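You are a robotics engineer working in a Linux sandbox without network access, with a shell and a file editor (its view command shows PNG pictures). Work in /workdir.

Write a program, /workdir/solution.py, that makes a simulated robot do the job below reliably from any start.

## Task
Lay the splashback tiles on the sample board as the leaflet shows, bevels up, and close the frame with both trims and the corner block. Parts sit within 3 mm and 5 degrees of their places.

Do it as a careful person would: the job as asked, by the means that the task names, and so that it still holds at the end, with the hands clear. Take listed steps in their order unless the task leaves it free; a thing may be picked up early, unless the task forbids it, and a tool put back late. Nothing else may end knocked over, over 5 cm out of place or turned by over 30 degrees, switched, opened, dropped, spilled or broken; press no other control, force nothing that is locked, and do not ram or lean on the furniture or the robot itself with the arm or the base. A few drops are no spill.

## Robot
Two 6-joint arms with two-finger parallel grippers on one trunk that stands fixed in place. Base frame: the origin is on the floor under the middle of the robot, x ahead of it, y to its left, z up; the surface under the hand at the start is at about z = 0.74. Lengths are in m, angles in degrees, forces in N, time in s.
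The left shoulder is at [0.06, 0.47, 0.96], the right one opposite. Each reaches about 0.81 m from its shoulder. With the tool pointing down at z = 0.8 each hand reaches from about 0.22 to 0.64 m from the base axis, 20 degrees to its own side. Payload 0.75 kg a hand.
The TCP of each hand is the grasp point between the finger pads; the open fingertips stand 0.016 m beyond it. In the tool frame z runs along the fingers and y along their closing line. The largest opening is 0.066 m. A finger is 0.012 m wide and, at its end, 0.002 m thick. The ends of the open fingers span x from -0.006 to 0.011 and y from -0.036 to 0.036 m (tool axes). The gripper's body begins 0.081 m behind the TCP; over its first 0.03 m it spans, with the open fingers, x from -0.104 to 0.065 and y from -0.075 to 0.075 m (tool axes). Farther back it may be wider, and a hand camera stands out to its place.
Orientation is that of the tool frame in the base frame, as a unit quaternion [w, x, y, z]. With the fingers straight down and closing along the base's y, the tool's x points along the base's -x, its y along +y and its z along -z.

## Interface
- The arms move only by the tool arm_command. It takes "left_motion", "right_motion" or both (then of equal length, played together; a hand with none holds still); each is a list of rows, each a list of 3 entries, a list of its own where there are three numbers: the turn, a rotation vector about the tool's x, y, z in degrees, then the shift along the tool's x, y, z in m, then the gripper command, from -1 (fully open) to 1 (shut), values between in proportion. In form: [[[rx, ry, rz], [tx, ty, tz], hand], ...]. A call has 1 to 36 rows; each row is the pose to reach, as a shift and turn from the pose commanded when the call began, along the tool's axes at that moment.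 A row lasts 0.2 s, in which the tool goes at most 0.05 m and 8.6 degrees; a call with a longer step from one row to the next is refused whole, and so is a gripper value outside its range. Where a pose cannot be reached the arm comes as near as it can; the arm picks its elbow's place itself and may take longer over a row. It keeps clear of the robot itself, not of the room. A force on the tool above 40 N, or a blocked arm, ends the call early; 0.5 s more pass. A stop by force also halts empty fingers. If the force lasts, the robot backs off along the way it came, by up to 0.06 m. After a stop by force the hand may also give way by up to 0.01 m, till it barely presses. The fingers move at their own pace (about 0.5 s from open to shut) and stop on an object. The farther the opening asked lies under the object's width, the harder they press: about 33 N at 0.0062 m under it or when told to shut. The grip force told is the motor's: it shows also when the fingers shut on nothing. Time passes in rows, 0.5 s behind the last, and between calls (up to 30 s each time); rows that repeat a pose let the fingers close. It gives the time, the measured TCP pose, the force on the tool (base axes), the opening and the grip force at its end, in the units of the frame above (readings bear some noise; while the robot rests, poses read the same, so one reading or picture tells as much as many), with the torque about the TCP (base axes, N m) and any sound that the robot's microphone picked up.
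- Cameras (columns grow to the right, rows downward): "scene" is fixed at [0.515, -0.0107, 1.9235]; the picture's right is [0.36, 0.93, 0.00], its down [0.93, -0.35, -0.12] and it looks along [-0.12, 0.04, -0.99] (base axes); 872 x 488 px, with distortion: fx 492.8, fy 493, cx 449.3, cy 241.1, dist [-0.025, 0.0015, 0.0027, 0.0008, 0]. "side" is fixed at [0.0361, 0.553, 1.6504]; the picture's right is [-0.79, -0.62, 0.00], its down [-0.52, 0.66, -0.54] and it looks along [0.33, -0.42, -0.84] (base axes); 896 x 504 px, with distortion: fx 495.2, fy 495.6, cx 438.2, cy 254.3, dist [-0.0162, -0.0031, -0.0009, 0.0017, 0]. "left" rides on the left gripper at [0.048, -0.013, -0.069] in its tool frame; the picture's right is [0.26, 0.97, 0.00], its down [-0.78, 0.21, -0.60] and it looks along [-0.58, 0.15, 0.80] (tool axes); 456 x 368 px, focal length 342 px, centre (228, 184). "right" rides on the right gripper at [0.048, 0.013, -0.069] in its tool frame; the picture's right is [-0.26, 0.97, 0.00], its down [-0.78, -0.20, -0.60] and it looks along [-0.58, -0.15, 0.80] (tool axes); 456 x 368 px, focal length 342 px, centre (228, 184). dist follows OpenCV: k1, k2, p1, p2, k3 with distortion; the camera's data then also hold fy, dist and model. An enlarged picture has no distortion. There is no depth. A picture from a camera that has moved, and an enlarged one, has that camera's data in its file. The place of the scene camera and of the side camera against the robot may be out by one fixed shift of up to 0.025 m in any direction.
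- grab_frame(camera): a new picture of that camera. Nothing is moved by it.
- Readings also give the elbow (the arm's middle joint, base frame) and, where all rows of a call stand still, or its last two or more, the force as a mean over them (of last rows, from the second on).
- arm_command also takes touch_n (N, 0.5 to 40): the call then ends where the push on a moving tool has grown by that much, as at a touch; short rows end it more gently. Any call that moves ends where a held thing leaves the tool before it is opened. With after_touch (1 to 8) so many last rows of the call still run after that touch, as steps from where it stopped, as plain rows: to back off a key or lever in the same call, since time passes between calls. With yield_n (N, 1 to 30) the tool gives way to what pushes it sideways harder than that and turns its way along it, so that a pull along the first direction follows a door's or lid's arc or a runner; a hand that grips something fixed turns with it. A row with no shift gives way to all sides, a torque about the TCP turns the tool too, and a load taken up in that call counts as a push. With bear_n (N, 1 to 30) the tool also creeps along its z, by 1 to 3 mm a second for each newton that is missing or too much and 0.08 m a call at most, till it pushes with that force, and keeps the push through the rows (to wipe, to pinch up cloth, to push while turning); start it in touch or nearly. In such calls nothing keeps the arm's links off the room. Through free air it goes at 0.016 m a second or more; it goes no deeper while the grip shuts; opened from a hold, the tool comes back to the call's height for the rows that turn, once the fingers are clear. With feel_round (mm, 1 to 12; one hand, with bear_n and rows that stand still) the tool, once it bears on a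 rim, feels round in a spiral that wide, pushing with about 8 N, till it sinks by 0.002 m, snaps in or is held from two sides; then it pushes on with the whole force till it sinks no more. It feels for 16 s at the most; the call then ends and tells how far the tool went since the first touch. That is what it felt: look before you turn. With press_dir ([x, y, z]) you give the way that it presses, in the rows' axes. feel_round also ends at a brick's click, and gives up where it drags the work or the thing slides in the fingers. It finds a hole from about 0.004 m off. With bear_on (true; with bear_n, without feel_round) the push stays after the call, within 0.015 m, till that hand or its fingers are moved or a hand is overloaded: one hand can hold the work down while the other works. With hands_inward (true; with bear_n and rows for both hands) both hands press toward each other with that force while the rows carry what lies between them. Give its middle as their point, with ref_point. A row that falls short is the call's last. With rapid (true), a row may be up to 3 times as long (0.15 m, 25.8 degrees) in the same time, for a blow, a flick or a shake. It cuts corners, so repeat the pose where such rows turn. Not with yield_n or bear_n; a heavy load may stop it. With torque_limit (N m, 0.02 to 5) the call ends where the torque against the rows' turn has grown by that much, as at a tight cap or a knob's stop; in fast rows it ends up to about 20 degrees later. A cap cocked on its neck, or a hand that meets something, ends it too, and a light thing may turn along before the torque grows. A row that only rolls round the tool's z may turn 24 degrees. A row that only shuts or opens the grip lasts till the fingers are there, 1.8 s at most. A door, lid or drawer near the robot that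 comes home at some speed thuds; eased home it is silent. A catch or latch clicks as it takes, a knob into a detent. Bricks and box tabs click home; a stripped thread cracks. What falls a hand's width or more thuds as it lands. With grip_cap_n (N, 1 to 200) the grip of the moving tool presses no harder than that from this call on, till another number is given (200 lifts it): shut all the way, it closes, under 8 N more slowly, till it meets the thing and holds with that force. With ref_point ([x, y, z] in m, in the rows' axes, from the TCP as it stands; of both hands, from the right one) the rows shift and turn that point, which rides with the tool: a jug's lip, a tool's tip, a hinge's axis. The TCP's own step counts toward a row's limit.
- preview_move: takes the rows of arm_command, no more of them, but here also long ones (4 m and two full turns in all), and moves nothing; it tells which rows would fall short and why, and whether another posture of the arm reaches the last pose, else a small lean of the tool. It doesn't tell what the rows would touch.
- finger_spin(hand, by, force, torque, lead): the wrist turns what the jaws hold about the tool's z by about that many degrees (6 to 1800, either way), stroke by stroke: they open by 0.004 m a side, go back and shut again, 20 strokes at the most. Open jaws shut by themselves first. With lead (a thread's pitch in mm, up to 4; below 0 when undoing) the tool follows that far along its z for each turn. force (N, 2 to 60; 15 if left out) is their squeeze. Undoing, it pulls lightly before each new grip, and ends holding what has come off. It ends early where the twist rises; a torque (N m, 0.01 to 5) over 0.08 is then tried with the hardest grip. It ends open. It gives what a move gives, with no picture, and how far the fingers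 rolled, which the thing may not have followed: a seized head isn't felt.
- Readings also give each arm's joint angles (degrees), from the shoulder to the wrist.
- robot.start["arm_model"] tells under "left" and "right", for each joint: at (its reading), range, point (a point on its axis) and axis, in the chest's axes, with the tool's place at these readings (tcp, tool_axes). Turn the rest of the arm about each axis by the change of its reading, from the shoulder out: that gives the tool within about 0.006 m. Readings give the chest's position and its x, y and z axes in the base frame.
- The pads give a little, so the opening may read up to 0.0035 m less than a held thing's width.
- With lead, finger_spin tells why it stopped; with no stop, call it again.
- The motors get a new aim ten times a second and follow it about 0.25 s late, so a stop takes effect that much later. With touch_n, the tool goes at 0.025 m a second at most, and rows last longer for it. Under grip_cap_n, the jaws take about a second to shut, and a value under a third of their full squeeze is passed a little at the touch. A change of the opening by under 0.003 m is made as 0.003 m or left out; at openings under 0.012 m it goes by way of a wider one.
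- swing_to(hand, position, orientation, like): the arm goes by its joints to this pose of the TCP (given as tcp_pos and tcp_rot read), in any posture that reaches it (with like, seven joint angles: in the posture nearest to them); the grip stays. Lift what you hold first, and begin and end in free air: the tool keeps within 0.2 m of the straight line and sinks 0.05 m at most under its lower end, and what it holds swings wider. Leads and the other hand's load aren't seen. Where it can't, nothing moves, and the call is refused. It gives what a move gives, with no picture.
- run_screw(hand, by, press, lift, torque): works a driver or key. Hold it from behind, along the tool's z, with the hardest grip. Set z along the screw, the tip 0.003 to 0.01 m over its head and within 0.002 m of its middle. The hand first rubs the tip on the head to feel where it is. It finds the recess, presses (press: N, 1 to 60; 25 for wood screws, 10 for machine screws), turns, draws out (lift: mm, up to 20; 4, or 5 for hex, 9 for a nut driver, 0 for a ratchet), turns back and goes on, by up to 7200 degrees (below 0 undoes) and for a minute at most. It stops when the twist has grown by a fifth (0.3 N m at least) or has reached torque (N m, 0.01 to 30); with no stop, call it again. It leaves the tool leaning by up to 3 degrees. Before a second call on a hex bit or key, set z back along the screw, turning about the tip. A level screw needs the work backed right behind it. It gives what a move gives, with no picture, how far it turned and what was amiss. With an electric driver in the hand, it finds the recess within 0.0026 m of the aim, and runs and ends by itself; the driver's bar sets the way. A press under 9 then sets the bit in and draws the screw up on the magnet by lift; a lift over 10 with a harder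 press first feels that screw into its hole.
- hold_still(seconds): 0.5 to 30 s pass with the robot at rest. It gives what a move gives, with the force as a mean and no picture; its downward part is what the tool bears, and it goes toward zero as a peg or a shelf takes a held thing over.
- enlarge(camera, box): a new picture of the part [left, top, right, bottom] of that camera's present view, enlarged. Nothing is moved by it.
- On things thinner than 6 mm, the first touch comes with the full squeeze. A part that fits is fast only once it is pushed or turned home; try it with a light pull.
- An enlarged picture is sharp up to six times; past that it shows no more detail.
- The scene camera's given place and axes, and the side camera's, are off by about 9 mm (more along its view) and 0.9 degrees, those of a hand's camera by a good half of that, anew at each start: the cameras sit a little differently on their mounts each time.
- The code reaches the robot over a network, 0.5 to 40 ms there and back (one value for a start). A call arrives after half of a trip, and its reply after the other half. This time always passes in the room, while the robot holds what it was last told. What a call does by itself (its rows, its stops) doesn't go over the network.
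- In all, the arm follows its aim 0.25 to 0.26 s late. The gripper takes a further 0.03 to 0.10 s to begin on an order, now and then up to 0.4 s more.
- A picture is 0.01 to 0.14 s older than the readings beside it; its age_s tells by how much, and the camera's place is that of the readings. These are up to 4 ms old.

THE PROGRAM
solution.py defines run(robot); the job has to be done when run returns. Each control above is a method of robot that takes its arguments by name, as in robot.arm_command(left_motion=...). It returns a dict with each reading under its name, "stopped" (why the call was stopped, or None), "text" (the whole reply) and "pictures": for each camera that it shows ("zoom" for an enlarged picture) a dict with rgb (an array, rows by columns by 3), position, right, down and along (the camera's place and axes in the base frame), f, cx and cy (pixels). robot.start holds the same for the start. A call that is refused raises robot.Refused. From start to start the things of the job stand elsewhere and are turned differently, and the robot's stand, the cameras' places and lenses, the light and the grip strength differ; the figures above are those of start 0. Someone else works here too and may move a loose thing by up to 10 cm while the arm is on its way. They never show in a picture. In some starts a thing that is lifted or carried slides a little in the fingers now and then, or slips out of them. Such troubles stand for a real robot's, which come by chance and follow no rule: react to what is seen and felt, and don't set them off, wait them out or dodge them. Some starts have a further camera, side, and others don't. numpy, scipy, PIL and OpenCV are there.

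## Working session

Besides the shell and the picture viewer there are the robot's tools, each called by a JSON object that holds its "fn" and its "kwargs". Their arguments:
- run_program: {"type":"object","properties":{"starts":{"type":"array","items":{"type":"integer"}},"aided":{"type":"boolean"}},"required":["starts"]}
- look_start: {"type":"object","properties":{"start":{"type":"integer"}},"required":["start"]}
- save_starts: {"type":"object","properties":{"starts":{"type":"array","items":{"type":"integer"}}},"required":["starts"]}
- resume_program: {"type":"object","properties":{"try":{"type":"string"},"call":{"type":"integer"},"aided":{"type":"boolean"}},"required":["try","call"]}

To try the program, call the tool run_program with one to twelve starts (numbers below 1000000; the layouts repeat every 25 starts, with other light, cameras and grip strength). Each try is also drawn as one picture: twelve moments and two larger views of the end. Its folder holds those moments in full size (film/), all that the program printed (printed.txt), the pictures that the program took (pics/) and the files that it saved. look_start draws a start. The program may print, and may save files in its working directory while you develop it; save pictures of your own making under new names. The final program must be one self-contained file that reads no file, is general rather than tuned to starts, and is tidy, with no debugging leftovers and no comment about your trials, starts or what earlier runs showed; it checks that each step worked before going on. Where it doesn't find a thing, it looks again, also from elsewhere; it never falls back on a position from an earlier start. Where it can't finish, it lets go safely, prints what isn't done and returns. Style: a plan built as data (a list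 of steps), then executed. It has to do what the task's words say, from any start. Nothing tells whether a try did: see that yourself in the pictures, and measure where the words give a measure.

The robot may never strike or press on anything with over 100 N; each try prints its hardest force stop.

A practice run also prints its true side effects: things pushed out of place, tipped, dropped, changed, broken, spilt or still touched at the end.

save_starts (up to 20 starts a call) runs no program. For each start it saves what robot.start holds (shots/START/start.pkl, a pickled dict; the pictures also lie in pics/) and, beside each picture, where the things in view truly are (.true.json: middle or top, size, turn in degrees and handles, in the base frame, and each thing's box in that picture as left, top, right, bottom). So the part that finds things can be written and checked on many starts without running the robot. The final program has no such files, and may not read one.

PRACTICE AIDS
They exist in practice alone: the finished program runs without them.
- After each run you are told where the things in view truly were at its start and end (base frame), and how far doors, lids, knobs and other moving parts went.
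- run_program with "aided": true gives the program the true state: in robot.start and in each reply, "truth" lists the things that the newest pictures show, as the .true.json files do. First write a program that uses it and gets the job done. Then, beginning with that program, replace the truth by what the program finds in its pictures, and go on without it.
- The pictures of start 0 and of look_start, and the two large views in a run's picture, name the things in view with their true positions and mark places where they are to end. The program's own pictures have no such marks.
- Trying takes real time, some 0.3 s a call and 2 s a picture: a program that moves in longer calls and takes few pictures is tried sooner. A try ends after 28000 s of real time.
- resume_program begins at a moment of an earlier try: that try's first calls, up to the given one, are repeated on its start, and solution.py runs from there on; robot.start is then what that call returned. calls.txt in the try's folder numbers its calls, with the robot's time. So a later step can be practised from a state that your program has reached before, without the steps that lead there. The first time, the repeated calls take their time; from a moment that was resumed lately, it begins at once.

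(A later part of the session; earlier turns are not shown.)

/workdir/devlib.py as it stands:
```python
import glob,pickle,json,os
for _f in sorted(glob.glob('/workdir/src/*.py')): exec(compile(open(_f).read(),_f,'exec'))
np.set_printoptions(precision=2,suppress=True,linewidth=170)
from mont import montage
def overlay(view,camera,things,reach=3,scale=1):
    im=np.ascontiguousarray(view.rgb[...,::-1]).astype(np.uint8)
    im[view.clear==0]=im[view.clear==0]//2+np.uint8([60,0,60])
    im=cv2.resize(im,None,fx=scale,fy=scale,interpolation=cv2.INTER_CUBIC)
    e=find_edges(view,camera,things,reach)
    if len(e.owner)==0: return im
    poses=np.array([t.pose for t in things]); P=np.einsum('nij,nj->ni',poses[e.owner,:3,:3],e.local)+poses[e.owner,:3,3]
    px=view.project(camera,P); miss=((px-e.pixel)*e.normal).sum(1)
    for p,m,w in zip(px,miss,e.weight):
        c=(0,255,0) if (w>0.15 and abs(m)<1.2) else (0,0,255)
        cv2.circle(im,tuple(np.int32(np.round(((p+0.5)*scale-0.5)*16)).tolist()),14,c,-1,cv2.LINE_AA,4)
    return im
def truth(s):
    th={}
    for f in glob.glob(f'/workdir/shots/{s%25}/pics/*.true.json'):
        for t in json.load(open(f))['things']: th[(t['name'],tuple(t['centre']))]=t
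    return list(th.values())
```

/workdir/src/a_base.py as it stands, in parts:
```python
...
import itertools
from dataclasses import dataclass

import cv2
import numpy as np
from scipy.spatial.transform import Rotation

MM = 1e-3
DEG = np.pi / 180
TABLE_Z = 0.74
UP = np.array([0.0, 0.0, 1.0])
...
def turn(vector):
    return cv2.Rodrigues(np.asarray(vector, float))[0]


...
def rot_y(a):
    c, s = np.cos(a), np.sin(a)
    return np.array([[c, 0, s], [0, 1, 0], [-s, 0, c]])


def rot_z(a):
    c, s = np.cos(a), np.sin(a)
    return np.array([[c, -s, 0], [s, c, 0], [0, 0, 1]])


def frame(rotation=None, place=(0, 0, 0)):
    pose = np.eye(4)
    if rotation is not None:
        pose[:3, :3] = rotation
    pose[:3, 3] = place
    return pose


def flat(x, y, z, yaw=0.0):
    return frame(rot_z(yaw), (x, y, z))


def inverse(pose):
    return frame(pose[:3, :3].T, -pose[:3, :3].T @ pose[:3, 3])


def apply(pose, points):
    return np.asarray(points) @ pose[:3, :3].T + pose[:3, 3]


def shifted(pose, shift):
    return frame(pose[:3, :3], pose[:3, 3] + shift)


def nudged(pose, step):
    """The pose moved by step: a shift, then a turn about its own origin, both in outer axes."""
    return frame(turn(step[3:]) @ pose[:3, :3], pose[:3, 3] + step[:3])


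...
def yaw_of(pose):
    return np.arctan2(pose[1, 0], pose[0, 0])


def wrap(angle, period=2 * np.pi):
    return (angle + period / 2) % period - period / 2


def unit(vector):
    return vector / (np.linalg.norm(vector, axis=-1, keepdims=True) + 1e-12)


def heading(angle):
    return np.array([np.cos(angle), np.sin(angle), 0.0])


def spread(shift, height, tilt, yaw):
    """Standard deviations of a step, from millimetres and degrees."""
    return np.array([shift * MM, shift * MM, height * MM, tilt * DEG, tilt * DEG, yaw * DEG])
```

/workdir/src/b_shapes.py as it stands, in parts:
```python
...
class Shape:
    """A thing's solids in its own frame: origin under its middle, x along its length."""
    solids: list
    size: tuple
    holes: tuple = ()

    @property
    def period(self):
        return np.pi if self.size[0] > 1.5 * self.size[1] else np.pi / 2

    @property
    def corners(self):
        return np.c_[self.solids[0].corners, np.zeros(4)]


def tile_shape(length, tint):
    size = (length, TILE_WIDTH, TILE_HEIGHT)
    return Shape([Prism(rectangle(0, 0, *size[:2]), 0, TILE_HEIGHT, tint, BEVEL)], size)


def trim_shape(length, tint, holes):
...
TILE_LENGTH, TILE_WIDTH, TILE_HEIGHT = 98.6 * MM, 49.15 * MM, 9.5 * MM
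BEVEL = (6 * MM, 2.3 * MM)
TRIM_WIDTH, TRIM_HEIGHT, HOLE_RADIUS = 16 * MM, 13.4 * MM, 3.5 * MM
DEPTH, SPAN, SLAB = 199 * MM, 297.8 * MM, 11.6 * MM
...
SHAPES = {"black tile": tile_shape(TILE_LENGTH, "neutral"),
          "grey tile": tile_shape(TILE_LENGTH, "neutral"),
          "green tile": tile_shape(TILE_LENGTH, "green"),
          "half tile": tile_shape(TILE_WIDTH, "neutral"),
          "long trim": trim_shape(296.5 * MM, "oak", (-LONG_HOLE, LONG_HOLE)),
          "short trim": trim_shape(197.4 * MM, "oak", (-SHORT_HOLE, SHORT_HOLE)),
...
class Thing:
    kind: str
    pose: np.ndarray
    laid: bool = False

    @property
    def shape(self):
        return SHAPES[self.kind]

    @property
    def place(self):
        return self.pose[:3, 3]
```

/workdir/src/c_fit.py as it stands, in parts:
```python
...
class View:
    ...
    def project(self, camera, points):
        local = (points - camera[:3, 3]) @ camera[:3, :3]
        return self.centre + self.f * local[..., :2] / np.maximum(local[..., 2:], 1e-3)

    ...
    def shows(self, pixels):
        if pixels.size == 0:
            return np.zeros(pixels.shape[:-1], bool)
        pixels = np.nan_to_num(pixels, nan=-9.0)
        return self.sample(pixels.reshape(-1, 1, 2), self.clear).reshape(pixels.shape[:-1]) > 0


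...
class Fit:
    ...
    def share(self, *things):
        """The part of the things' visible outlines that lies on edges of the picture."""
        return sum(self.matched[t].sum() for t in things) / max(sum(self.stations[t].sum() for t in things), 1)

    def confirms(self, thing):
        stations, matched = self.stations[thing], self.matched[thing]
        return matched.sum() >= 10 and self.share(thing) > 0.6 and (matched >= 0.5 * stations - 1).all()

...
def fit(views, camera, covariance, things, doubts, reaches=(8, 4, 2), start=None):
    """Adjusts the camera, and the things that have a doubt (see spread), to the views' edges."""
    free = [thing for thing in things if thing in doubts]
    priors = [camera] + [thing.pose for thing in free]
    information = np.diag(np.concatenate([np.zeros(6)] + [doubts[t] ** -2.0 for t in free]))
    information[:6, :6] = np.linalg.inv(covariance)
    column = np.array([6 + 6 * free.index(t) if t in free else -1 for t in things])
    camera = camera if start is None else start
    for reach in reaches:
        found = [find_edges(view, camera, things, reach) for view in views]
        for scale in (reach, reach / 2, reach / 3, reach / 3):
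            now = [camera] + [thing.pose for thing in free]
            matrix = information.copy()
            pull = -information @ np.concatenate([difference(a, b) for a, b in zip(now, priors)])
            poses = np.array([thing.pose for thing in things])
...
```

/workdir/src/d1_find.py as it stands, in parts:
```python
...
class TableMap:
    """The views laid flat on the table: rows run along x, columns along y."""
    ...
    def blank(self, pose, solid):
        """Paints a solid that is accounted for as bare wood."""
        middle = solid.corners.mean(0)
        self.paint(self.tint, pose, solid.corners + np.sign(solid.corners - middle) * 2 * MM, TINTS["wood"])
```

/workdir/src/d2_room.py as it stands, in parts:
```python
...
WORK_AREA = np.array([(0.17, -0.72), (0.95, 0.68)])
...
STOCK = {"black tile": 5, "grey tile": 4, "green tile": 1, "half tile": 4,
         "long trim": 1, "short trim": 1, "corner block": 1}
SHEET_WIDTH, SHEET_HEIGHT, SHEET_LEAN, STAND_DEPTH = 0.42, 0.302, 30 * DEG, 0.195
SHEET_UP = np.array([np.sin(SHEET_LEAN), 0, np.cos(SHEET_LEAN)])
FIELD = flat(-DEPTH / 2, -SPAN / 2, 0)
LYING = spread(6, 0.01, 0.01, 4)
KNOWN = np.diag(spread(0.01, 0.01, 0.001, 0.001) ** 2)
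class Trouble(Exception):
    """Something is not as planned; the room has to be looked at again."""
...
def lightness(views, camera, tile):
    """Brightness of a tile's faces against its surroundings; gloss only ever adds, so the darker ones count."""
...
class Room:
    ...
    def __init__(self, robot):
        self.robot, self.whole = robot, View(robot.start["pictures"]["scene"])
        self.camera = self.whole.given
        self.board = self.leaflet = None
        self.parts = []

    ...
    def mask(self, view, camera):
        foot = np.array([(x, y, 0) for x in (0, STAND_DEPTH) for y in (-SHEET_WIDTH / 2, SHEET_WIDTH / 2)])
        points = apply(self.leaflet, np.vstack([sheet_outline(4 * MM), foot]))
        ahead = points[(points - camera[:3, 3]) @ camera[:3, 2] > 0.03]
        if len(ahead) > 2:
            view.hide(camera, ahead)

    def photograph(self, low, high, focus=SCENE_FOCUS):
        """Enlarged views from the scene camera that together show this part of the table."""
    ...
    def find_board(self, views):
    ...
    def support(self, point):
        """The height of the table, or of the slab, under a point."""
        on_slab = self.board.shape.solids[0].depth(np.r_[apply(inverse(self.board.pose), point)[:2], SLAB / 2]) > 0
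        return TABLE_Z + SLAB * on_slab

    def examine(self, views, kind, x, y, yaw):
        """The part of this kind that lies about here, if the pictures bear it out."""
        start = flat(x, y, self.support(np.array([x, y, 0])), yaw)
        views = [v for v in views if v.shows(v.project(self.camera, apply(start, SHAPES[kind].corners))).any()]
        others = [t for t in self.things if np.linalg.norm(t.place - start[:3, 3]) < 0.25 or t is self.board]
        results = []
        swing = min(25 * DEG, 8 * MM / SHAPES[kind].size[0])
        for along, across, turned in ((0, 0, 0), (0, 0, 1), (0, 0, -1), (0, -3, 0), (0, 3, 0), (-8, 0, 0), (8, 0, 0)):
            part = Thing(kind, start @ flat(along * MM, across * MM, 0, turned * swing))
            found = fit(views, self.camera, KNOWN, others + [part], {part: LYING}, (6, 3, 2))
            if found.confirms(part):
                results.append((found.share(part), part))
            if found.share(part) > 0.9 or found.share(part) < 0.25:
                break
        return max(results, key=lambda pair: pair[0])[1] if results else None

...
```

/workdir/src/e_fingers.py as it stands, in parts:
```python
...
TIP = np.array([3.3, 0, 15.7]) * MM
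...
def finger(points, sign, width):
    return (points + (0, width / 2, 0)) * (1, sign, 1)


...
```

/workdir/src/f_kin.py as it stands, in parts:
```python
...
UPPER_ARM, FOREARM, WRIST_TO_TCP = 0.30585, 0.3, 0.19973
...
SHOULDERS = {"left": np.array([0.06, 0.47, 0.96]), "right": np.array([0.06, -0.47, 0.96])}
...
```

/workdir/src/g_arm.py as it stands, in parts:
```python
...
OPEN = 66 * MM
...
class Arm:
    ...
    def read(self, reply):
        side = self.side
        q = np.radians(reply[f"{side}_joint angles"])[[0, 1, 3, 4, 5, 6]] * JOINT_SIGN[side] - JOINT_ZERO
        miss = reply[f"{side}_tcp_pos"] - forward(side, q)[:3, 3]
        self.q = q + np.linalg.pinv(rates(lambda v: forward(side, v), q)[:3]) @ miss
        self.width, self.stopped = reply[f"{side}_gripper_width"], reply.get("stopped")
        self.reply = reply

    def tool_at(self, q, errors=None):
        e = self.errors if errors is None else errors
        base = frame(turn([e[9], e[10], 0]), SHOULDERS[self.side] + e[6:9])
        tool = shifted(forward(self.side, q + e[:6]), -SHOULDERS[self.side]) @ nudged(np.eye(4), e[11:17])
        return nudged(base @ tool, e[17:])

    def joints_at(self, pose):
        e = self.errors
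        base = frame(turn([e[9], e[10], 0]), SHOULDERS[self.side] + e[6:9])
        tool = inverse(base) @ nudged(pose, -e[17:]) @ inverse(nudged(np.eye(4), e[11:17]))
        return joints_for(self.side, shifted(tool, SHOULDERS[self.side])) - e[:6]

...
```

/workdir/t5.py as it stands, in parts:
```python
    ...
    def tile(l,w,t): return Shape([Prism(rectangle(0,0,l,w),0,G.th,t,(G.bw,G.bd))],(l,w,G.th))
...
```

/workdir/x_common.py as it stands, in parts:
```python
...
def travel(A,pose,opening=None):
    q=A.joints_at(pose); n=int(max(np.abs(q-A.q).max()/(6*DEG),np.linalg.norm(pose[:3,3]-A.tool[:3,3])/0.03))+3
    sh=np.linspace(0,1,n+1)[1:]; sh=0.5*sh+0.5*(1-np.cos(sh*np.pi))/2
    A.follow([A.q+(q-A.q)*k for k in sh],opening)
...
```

```bash
cd /workdir && python3 - <<'EOF'
p='src/c_fit.py'; s=open(p).read()
s=s.replace('''    information = np.diag(np.concatenate([np.zeros(6)] + [doubts[t] ** -2.0 for t in free]))
    information[:6, :6] = np.linalg.inv(covariance)
''','''    axes = [block_diag(t.pose[:3, :3], t.pose[:3, :3]) / doubts[t] for t in free]
    information = block_diag(np.linalg.inv(covariance), *(a @ a.T for a in axes))
''')
s=s.replace("the things that have a doubt (see spread), to","the things that have a doubt (in their own axes), to")
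open(p,'w').write(s)
p='src/a_base.py'; s=open(p).read()
s=s.replace("from scipy.spatial","from scipy.linalg import block_diag\nfrom scipy.spatial")
open(p,'w').write(s)
p='src/b_shapes.py'; s=open(p).read()
s=s.replace('''    pose: np.ndarray
    laid: bool = False
''','''    pose: np.ndarray
''')
s=s.replace('''    @property
    def corners(self):
        return np.c_[self.solids[0].corners, np.zeros(4)]
''','''    @property
    def turns(self):
        return [flat(0, 0, 0, yaw) for yaw in np.arange(0, 6.2, self.period)]

    @property
    def corners(self):
        return np.c_[self.solids[0].corners, np.zeros(4)]

    @cached_property
    def sole(self):
        """Points all over its underside, closer together than a pin is wide."""
        xs, ys = (np.linspace(-side / 2, side / 2, int(side / (4 * MM)) + 2) for side in self.size[:2])
        return np.array(list(itertools.product(xs, ys, [4 * MM])))
''')
open(p,'w').write(s)
p='src/a_base.py'; s=open(p).read()
s=s.replace("from dataclasses import dataclass\n","from dataclasses import dataclass\nfrom functools import cached_property\n")
open(p,'w').write(s)

p='src/d2_room.py'; s=open(p).read()
s=s[:s.index("    def examine")]+'''    def headroom(self, points):
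        """How far the points stay from the leaflet and from the robot's own base plate."""
        local = apply(inverse(self.leaflet), points)
        leaflet = np.max([local @ rot_y(SHEET_LEAN)[:, 0] * -1, np.abs(local[..., 1]) - SHEET_WIDTH / 2,
                          local[..., 2] - SHEET_HEIGHT * SHEET_UP[2]], 0)
        plate = np.maximum(points[..., 0] - PLATE_FRONT, points[..., 2] - PLATE_TOP)
        return min(leaflet.min() - 6 * MM, plate.min())

    def clearance(self, points, level, skip=None):
        """How far the points stay from all that rises above this level."""
        gap = self.headroom(points) if points[:, 2].min() > level else -np.inf
        points = points[points[:, 2] < level + 50 * MM]
        middle = points.mean(0)
        radius = np.linalg.norm(points - middle, axis=1).max() + 15 * MM
        for thing in self.things:
            origin = (middle - thing.place) @ thing.pose[:3, :3]
            for solid in thing.shape.solids if thing is not skip else ():
                if thing.place[2] + solid.top > level + 2 * MM \\
                        and np.linalg.norm(origin - solid.middle) < radius + solid.radius:
                    gap = min(gap, -solid.depth((points - thing.place) @ thing.pose[:3, :3]).max())
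        return gap

    def examine(self, views, camera, kind, x, y, yaw):
        """The part of this kind that lies about here, if the pictures bear it out."""
        start = flat(x, y, self.support(np.array([x, y, 0])), yaw)
        views = [v for v in views if v.shows(v.project(camera, apply(start, SHAPES[kind].corners))).any()]
        others = [t for t in self.things if np.linalg.norm(t.place - start[:3, 3]) < 0.25 or t is self.board]
        results = []
        swing = min(25 * DEG, 8 * MM / SHAPES[kind].size[0])
        for along, across, turned in ((0, 0, 0), (0, 0, 1), (0, 0, -1), (0, -3, 0), (0, 3, 0), (-8, 0, 0), (8, 0, 0)):
            part = Thing(kind, start @ flat(along * MM, across * MM, 0, turned * swing))
            found = fit(views, camera, KNOWN, others + [part], {part: LYING}, (6, 3, 2))
            if found.confirms(part):
                results.append((found.share(part), part))
            if found.share(part) > 0.9 or found.share(part) < 0.25:
                break
        if not results:
            return None
        part = max(results, key=lambda pair: pair[0])[1]
        if kind == "grey tile" and lightness(views, camera, part) < 0.87:
            part.kind = "black tile"
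        return part

    def missing(self, *kinds):
        return sum(STOCK[kind] for kind in kinds) - sum(part.kind in kinds for part in self.parts)

    def search(self, views, camera):
        """Adds the parts that are missing and can be seen."""
        table = TableMap(views, camera, *WORK_AREA)
        for solid in self.board.shape.solids[1:3]:
            table.blank(self.board.pose, solid)
        for kinds in (("grey tile", "black tile"), ("green tile",), ("half tile",),
                      ("long trim",), ("short trim",), ("corner block",)):
            if not self.missing(*kinds):
                continue
            for part in self.parts:
                table.blank(part.pose, part.shape.solids[0])
            shape = SHAPES[kinds[0]]
            yaws = np.arange(0, shape.period, min(10 * DEG, 8 * MM / shape.size[0]))
            for score, *place in table.search(shape.solids[0].tint, shape.size, yaws, self.missing(*kinds) + 8):
                if score > 0.3 and self.missing(*kinds):
                    self.parts += filter(None, [self.examine(views, camera, kinds[0], *place)])

    def survey(self):
        """Checks all that is known against new pictures, and seeks what has gone."""
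        views = self.photograph(*WORK_AREA)
        first = self.board is None
        if first:
            self.find_board(views)
        for view in views:
            self.mask(view, self.camera)
        if self.parts:
            found = fit(views, self.camera, KNOWN, self.things, dict.fromkeys(self.parts, LYING), (5, 3, 2))
            self.parts = [part for part in self.parts if found.confirms(part)]
        self.search(views, self.camera)
        if first:
            self.camera = fit(views, self.camera, np.diag(spread(1, 10, 0.7, 0.01) ** 2), self.things,
                              dict.fromkeys(self.things, LYING), (4, 2, 2)).camera
            self.front = min(apply(t.pose, t.shape.corners)[:, 0].min() for t in self.things)
        return views
'''
s=s.replace("self.board = self.leaflet = None","self.board = self.leaflet = self.front = None")
s=s.replace("FIELD = flat(-DEPTH / 2, -SPAN / 2, 0)\n","PLATE_FRONT, PLATE_TOP = 0.2, 0.845\n")
open(p,'w').write(s)
EOF
cat > src/h_plan.py <<'EOF'


# ---------------------------------------------------------------- the hand's shape and reach

def lattice(xs, ys, zs):
    return list(itertools.product(np.linspace(*xs), np.linspace(*ys), np.linspace(*zs)))


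DOWN = np.diag([-1.0, 1.0, -1.0])
FINGER_SHELL = np.array([(x, y, 15.7 - back) for back in (0, 2.5, 5, 8, 12, 17, 23, 30, 40)
                         for x in np.linspace(-2.2 - 0.36 * back, 8.7 + 0.2 * back, 5)
                         for y in (0, 1.9 + 0.44 * back)] + lattice((-32, 32, 4), (0, 26, 2), (-48, -48, 1))) * MM
BODY = np.array(lattice((-32, 32, 3), (-77, 77, 9), (-104, -74, 2))
                + lattice((33, 69, 4), (-30, 30, 5), (-92, -59, 2))
                + [(x, y, z) for x, z in ((-70, -83), (-106, -83), (-124, -108), (-90, -130)) for y in (-24, 0, 24)]
                + lattice((-45, 45, 3), (-35, 35, 2), (-200, -110, 4))) * MM
JOINT_LOW = np.array([-125, -105, 22, -120, 15, -170]) * DEG
JOINT_HIGH = np.array([125, -9.4, 155, 120, 122, 170]) * DEG
JOINT_EASE = np.array([10, 2, 6, 25, 10, 20]) * DEG


def hand_points(width):
    return np.vstack([finger(FINGER_SHELL, -1, width), finger(FINGER_SHELL, 1, width), BODY])


def strain(q):
    """What a posture costs: more near the joints' limits, and endless beyond them."""
    room = np.minimum(q - JOINT_LOW, JOINT_HIGH - q)
    return 0.6 * np.exp(-room / JOINT_EASE).sum() + 0.05 * q[3] ** 2 + 0.02 * q[5] ** 2 if room.min() > 0 else np.inf


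def crowding(gap):
    """What a narrow gap costs."""
    return (max(3.5 * MM - gap, 0) / (1.5 * MM)) ** 2 if gap > 1.0 * MM else np.inf


def grip_styles(shape):
    """(cost, tool pose in the thing's frame) of the ways to take it across its width."""
    length = shape.size[0]
    height = 6.5 * MM if shape.holes else 1.6 * MM
    offsets = (0, -0.15, 0.15, -0.3, 0.3) if shape.size[1] < 0.1 * length else (0, -0.13, 0.13)
    styles = []
    for tilt, offset in itertools.product(np.array([0, 12, 22, 30, 37, 43, -12, -22, -30, -35]) * DEG, offsets):
        rotation = rot_y(-tilt) @ DOWN
        tip = np.array([offset * length, 0, height + 5.5 * MM * abs(np.sin(tilt))])
        cost = 1.3 * tilt ** 2 + 0.2 * (tilt < 0) + 15 * offset ** 2 + 10 * abs(offset) * length
        styles.append((cost, frame(rotation, tip - rotation @ TIP)))
    return styles


def leanings():
    """Tool orientations, leaning to all sides and spun all round."""
    leans = [np.eye(3)] + [turn(heading(side * DEG) * tilt * DEG)
                           for tilt in (15, 25, 33, 40, 46) for side in range(0, 360, 15)]
    return np.array([lean @ rot_z(spin * DEG) @ DOWN for lean in leans for spin in range(0, 360, 30)])


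LEANINGS = leanings()
SHUT_FINGERS = hand_points(0.0)[:2 * len(FINGER_SHELL)]
GRASP_ROOM, RELEASE_ROOM = 11 * MM, 7 * MM
PIN_RELEASE = 3.5 * MM
PUSH_HEIGHT, PUSH_RUN_UP = 2.2 * MM, 4 * MM
DRAG_DEPTH, DRAG_LENGTH = 15 * MM, 55 * MM


def fingertip(rotation, direction):
    """From the TCP to where the shut fingers first meet a tile's side, at the height of their lowest corner."""
    points = SHUT_FINGERS @ rotation.T
    lowest = points[:, 2].min()
    points = points[points[:, 2] < lowest + TILE_HEIGHT - BEVEL[1] - PUSH_HEIGHT + 0.5 * MM]
    lead = points @ direction
    point = points[lead > lead.max() - 0.6 * MM].mean(0)
    return np.r_[(point + direction * (lead.max() - point @ direction))[:2], lowest]


# ---------------------------------------------------------------- planning

@dataclass
class Carry:
    cost: float
    arm: Arm
    part: Thing
    grip: np.ndarray
    spots: list


@dataclass
class Stroke:
    """A move of the shut fingertips, from the tool pose start by shift."""
    cost: float
    arm: Arm
    start: np.ndarray
    shift: np.ndarray


@dataclass
class Spot:
    """A pose in which a part may be let go; a pinned one is let go a little above it."""
    cost: float
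    pose: np.ndarray
    pinned: bool = False


def cheapest(options):
    best = min(options, key=lambda option: option.cost, default=None)
    return best if best and best.cost < np.inf else None


class Planner:
    """Chooses grips, spots and strokes that the arms can reach and that touch nothing else."""

    def __init__(self, room, arms):
        self.room, self.arms = room, arms

    def change(self, arm):
        return 0.5 * any(other.busy for other in self.arms if other is not arm)

    def hold(self, arm, part, grip, spots, taking=False):
        """(cost, spot, the part's pose there) of the best spot at which to have the part in this grip."""
        points = hand_points(part.shape.size[1] + (GRASP_ROOM if taking else RELEASE_ROOM))
        best = (np.inf, None, None)
        for spot in spots:
            for turned in part.shape.turns if spot.cost < best[0] else ():
                pose = spot.pose @ turned
                tool = shifted(pose @ grip, UP * PIN_RELEASE * spot.pinned)
                cost = spot.cost + strain(arm.joints_at(tool))
                if cost < best[0]:
                    cost += crowding(self.room.clearance(apply(tool, points), self.room.support(pose[:3, 3]), part))
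                if cost < best[0]:
                    best = (cost, spot, pose)
        return best

    def holds(self, part, spots, taking=False):
        """The same for each arm and style of grip that is possible at all."""
        found = {(arm, k): self.hold(arm, part, grip, spots, taking)
                 for arm in self.arms for k, (_, grip) in enumerate(grip_styles(part.shape))}
        return {key: hold for key, hold in found.items() if hold[0] < np.inf}

    def join(self, part, takes, puts, spots):
        styles = grip_styles(part.shape)
        return cheapest(Carry(takes[arm, k][0] + puts[arm, k][0] + styles[k][0] + self.change(arm), arm, part,
                              inverse(part.pose) @ takes[arm, k][2] @ styles[k][1], spots)
                        for arm, k in takes if (arm, k) in puts)

    def carry(self, parts, spots):
        """The best way to bring one of the parts to one of the spots, if need be by way of a free place."""
        puts = self.holds(parts[0], spots)
        takes = {part: self.holds(part, [Spot(0, part.pose)], True) for part in parts}
        direct = cheapest(filter(None, (self.join(part, takes[part], puts, spots) for part in parts)))
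        if direct or not puts or not any(takes.values()):
            return direct
        relays = []
        for spot in self.free_spots(parts[0]):
            between = self.holds(parts[0], [spot], True)
            onward = self.join(parts[0], between, puts, spots)
            for part in parts if onward else ():
                relay = self.join(part, takes[part], between, [spot])
                if relay:
                    relay.cost += onward.cost
                    relays.append(relay)
            if len(relays) >= 12 * len(parts):
                break
        return cheapest(relays)

    def gap(self, part, pose):
        return self.room.clearance(apply(pose, part.shape.sole), self.room.support(pose[:3, 3]), part)

    def free_spots(self, part):
        """Free places on the table or the slab, those between the arms first."""
        places = itertools.product(np.arange(0.25, 0.6, 0.025), np.arange(-0.3, 0.31, 0.03))
        for x, y in sorted(places, key=lambda place: np.hypot(place[0] - 0.3, 1.5 * place[1])):
            level = self.room.support(np.array([x, y, 0]))
            for yaw in np.arange(0, part.shape.period, 30 * DEG):
                pose = flat(x, y, level, yaw)
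                corners = apply(pose, part.shape.corners)
                if corners[:, 0].min() > self.room.front and all(self.room.support(c) == level for c in corners) \
                        and self.gap(part, pose) > 8 * MM:
                    yield Spot(0, pose)

    def sweep(self, part, start, end):
        """The least gap beside a part that slides from start to end."""
        count = int(np.linalg.norm(end[:3, 3] - start[:3, 3]) / (8 * MM)) + 3
        return min(self.gap(part, between(start, end, share)) for share in np.linspace(0, 1, count)[1:])

    def staging(self, part, goal):
        """Spots short of a tile's goal, where the fingers may find room and from which it can be pushed home."""
        offsets = [(-back, side) for back in (8, 10, 12, 14, 17, 21, 27, 35, 45, 60, 75, 90, 105)
                   for side in (0, -2, -3.5, 2)]
        offsets += [(-back, way * side) for side in (8, 10, 12, 14, 17, 21) for way in (-1, 1) for back in (2, 3)]
        spots = []
        for offset in np.array(offsets) * MM:
            pose = shifted(goal, self.room.board.pose[:3, :2] @ offset)
            cost = np.abs(offset).max() / 0.03 + np.abs(offset).min() / 0.02 + crowding(self.gap(part, pose))
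            if cost < np.inf and self.room.support(pose[:3, 3]) > TABLE_Z \
                    and self.sweep(part, pose, between(pose, goal, 0.6)) > 0:
                spots.append(Spot(cost, pose))
        return sorted(spots, key=lambda spot: spot.cost)

    def stroke(self, part, costs, contacts, offset, shift):
        """The best stroke from one of the (cost, point) contacts; costs rate LEANINGS, offset places the TCP."""
        level, points, options = self.room.support(part.place), hand_points(0.0), []
        for arm, (extra, point) in itertools.product(self.arms, contacts):
            wrists = [p - LEANINGS @ (TIP + UP * WRIST_TO_TCP) - SHOULDERS[arm.side] for p in (point, point + shift)]
            for k in np.flatnonzero(np.linalg.norm(wrists, axis=2).max(0) < UPPER_ARM + FOREARM + 0.02):
                options.append((costs[k] + extra + self.change(arm), k, arm, point))
        best = Stroke(np.inf, None, None, None)
        for cost, k, arm, point in sorted(options, key=lambda option: option[0]):
            if cost >= best.cost:
                break
            start = frame(LEANINGS[k], point - offset(LEANINGS[k]))
            end = shifted(start, shift)
            cost += max(strain(arm.joints_at(pose)) for pose in (start, end))
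            if cost < best.cost:
                slid = shifted(start, shift * (1, 1, 0))
                cost += crowding(min(self.room.clearance(apply(pose, points), level, part) for pose in (start, slid)))
            if cost < best.cost:
                best = Stroke(cost, arm, start, shift)
        return cheapest([best])

    def push(self, tile, goal, extra):
        """(stroke, direction, expected pose) of the next push on a tile's side that brings it nearer its goal."""
        error = (goal[:3, 3] - tile.place) * (1, 1, 0)
        twist = wrap(yaw_of(goal) - yaw_of(tile.pose), tile.shape.period)
        if abs(twist) > 20 * DEG or not self.room.rests(tile) or self.room.support(tile.place) == TABLE_Z:
            return None
        half = np.array(tile.shape.size[:2]) / 2
        faces = [(heading(yaw_of(tile.pose) + k * np.pi / 2), *np.roll(half, k)) for k in range(4)]
        for ahead, depth, width in sorted(faces, key=lambda face: -error @ face[0] - abs(twist) * face[2] / 2):
            aside, left = np.cross(UP, ahead), error @ ahead
            if left + abs(twist) * width < 0.6 * MM or left < -0.5 * MM or left < 0.15 * abs(error @ aside):
                continue
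            along = max(left, 0.3 * MM) if left < 25 * MM else min(left - 12 * MM, 35 * MM)
            moves = [np.clip(error @ aside + lane, -0.4 * along, 0.4 * along)
                     for lane in ((0,) if left < 25 * MM else (0, -3 * MM, 3 * MM))]
            ends = [nudged(tile.pose, np.r_[ahead * along + aside * across, 0, 0, twist]) for across in moves]
            gaps = [min(self.sweep(tile, tile.pose, end), 2.5 * MM) for end in ends]
            across, end = moves[np.argmax(gaps)], ends[np.argmax(gaps)]
            if max(gaps) < -3 * MM and along > 6 * MM:
                continue
            gyration = depth ** 2 + width ** 2
            ideal = np.clip(-(gyration * twist + depth * across) / along, 9 * MM - width, width - 9 * MM)
            shift = ahead * (along - ideal * twist + PUSH_RUN_UP + extra) + aside * (across - depth * twist)
            face = tile.place - ahead * (depth + PUSH_RUN_UP) + UP * PUSH_HEIGHT
            contacts = [(abs(slide) * (along / gyration / (2 * DEG) + 20), face + aside * (ideal + slide))
                        for slide in np.arange(-28, 29, 7) * MM if abs(ideal + slide) < width - 4 * MM]
            costs = 1 - LEANINGS[:, 2, 2] ** 2 + 0.6 * np.abs(LEANINGS[:, :, 0] @ ahead) \
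                + 3 * np.maximum(0.35 - LEANINGS[:, :, 2] @ ahead, 0)
            stroke = self.stroke(tile, costs, contacts, lambda rotation: fingertip(rotation, ahead), shift)
            if stroke:
                return stroke, ahead, end
        return None

    def press(self, part, contacts, shift):
        """A stroke that bears on the part's top at one of the (cost, distance along it) contacts."""
        def lowest(rotation):
            points = SHUT_FINGERS @ rotation.T
            return points[points[:, 2] < points[:, 2].min() + 0.6 * MM].mean(0)

        costs = 1.5 * (1 - LEANINGS[:, 2, 2] ** 2) + np.abs(LEANINGS[:, 2, 0])
        contacts = [(cost, apply(part.pose, (along, 0, part.shape.size[2]))) for cost, along in contacts]
        return self.stroke(part, costs, contacts, lowest, shift - UP * DRAG_DEPTH)

    def drag(self, part):
        """A stroke that draws a part which cannot be taken toward its arm and into the open."""
        inward = min((shoulder - part.place for shoulder in SHOULDERS.values()), key=np.linalg.norm)
        reach, now = part.shape.size[0] / 2 - 10 * MM, self.gap(part, part.pose)
        contacts = [(0.3 * abs(share), share * max(reach, 0)) for share in (0, -0.5, 0.5, -1, 1)]
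        options = []
        for angle in np.arange(-150, 181, 30) * DEG:
            shift = heading(np.arctan2(inward[1], inward[0]) + angle) * DRAG_LENGTH
            end = shifted(part.pose, shift)
            if apply(end, part.shape.corners)[:, 0].min() > self.room.front:
                gap = self.sweep(part, part.pose, end)
                options.append((abs(angle) + 2 * np.exp(-(gap - min(now, 0)) / (6 * MM)), shift))
        for cost, shift in sorted(options, key=lambda option: option[0])[:3]:
            stroke = self.press(part, contacts, shift)
            if stroke:
                stroke.cost += cost
                return stroke
        return None

    def lookout(self, arm, rotation, point, distance=0.075):
        """A tool pose, turned about like this, from which the hand's camera shows the point."""
        points, options = hand_points(OPEN), []
        inward = unit((SHOULDERS[arm.side] - point) * (1, 1, 0))
        for lean, back, pull in itertools.product((0, 1), (0, 0.025, 0.05, 0.09), np.arange(0, 0.13, 0.02)):
            turned = turn(np.cross(UP, inward) * lean * 12 * DEG) @ rotation
            pose = frame(turned, point - turned @ (-0.012 - 0.2 * back, 0, distance + back) + inward * pull)
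            pose = shifted(pose, UP * max(self.room.ceiling - apply(pose, points)[:, 2].min(), 0))
            seen = apply(inverse(pose @ arm.mount), point)
            cost = 20 * back + 10 * pull + lean + 8 * (max(-seen[1] / seen[2] - 0.25, 0) + max(abs(seen[0]) / seen[2] - 0.3, 0))
            if strain(arm.joints_at(pose)) < np.inf and self.room.headroom(apply(pose, points)) > 0:
                options.append(Spot(cost, pose))
        best = cheapest(options)
        if best is None:
            raise Trouble("there is no place to look from")
        return best.pose

    def route(self, arm, start, goal, points):
        """Joint angles from start to goal that keep these points of the tool above the things and off the leaflet."""
        for fold in np.array([0, 12, 25, 40]) * DEG:
            folded = [np.clip(q + fold * np.array([0, -1, 1.5, 0, -0.3, 0]), JOINT_LOW, JOINT_HIGH) for q in (start, goal)]
            knots = np.array([start, *folded, goal] if fold else [start, goal])
            times = np.r_[0, np.cumsum(np.abs(np.diff(knots, axis=0) * (1.6, 1.6, 1.3, 1, 1, 1)).max(1) + 1e-6)]
            shares = np.linspace(0, 1, int(times[-1] / (5.5 * DEG)) + 4)[1:]
            shares = (shares + (1 - np.cos(shares * np.pi)) / 2) / 2
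            path = np.array([np.interp(shares * times[-1], times, column) for column in knots.T]).T
            for q in path[:-1]:
                tool = arm.tool_at(q)
                lift = self.room.ceiling - apply(tool, points)[:, 2].min()
                q[1] -= max(lift, 0) / np.linalg.norm((tool[:3, 3] - SHOULDERS[arm.side])[:2])
            gaps = [self.room.headroom(apply(arm.tool_at(q), points)) for q in (start, *path)]
            if min(gaps) >= min(gaps[0], gaps[-1], 15 * MM) - 2 * MM:
                break
        return list(path)
EOF
python3 - <<'EOF'
p='/workdir/src/d2_room.py'; s=open(p).read()
s=s.replace('''    def headroom(self''','''    def rests(self, part):
        """Whether the part lies flat on the table or the slab."""
        return np.abs(apply(part.pose, part.shape.corners)[:, 2] - self.support(part.place)).max() < 2.5 * MM

    @property
    def ceiling(self):
        """The height above which the hand and its load may travel."""
        return TABLE_Z + SLAB + TRIM_HEIGHT + 14 * MM

    def headroom(self''')
open(p,'w').write(s)
EOF
sed -n 1,60p runs/010_start8/calls.txt | tail -5
```

```text
56 83.6 s arm_command
57 84.5 s arm_command
58 86.1 s arm_command
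59 87.6 s arm_command
60 89.1 s arm_command
```

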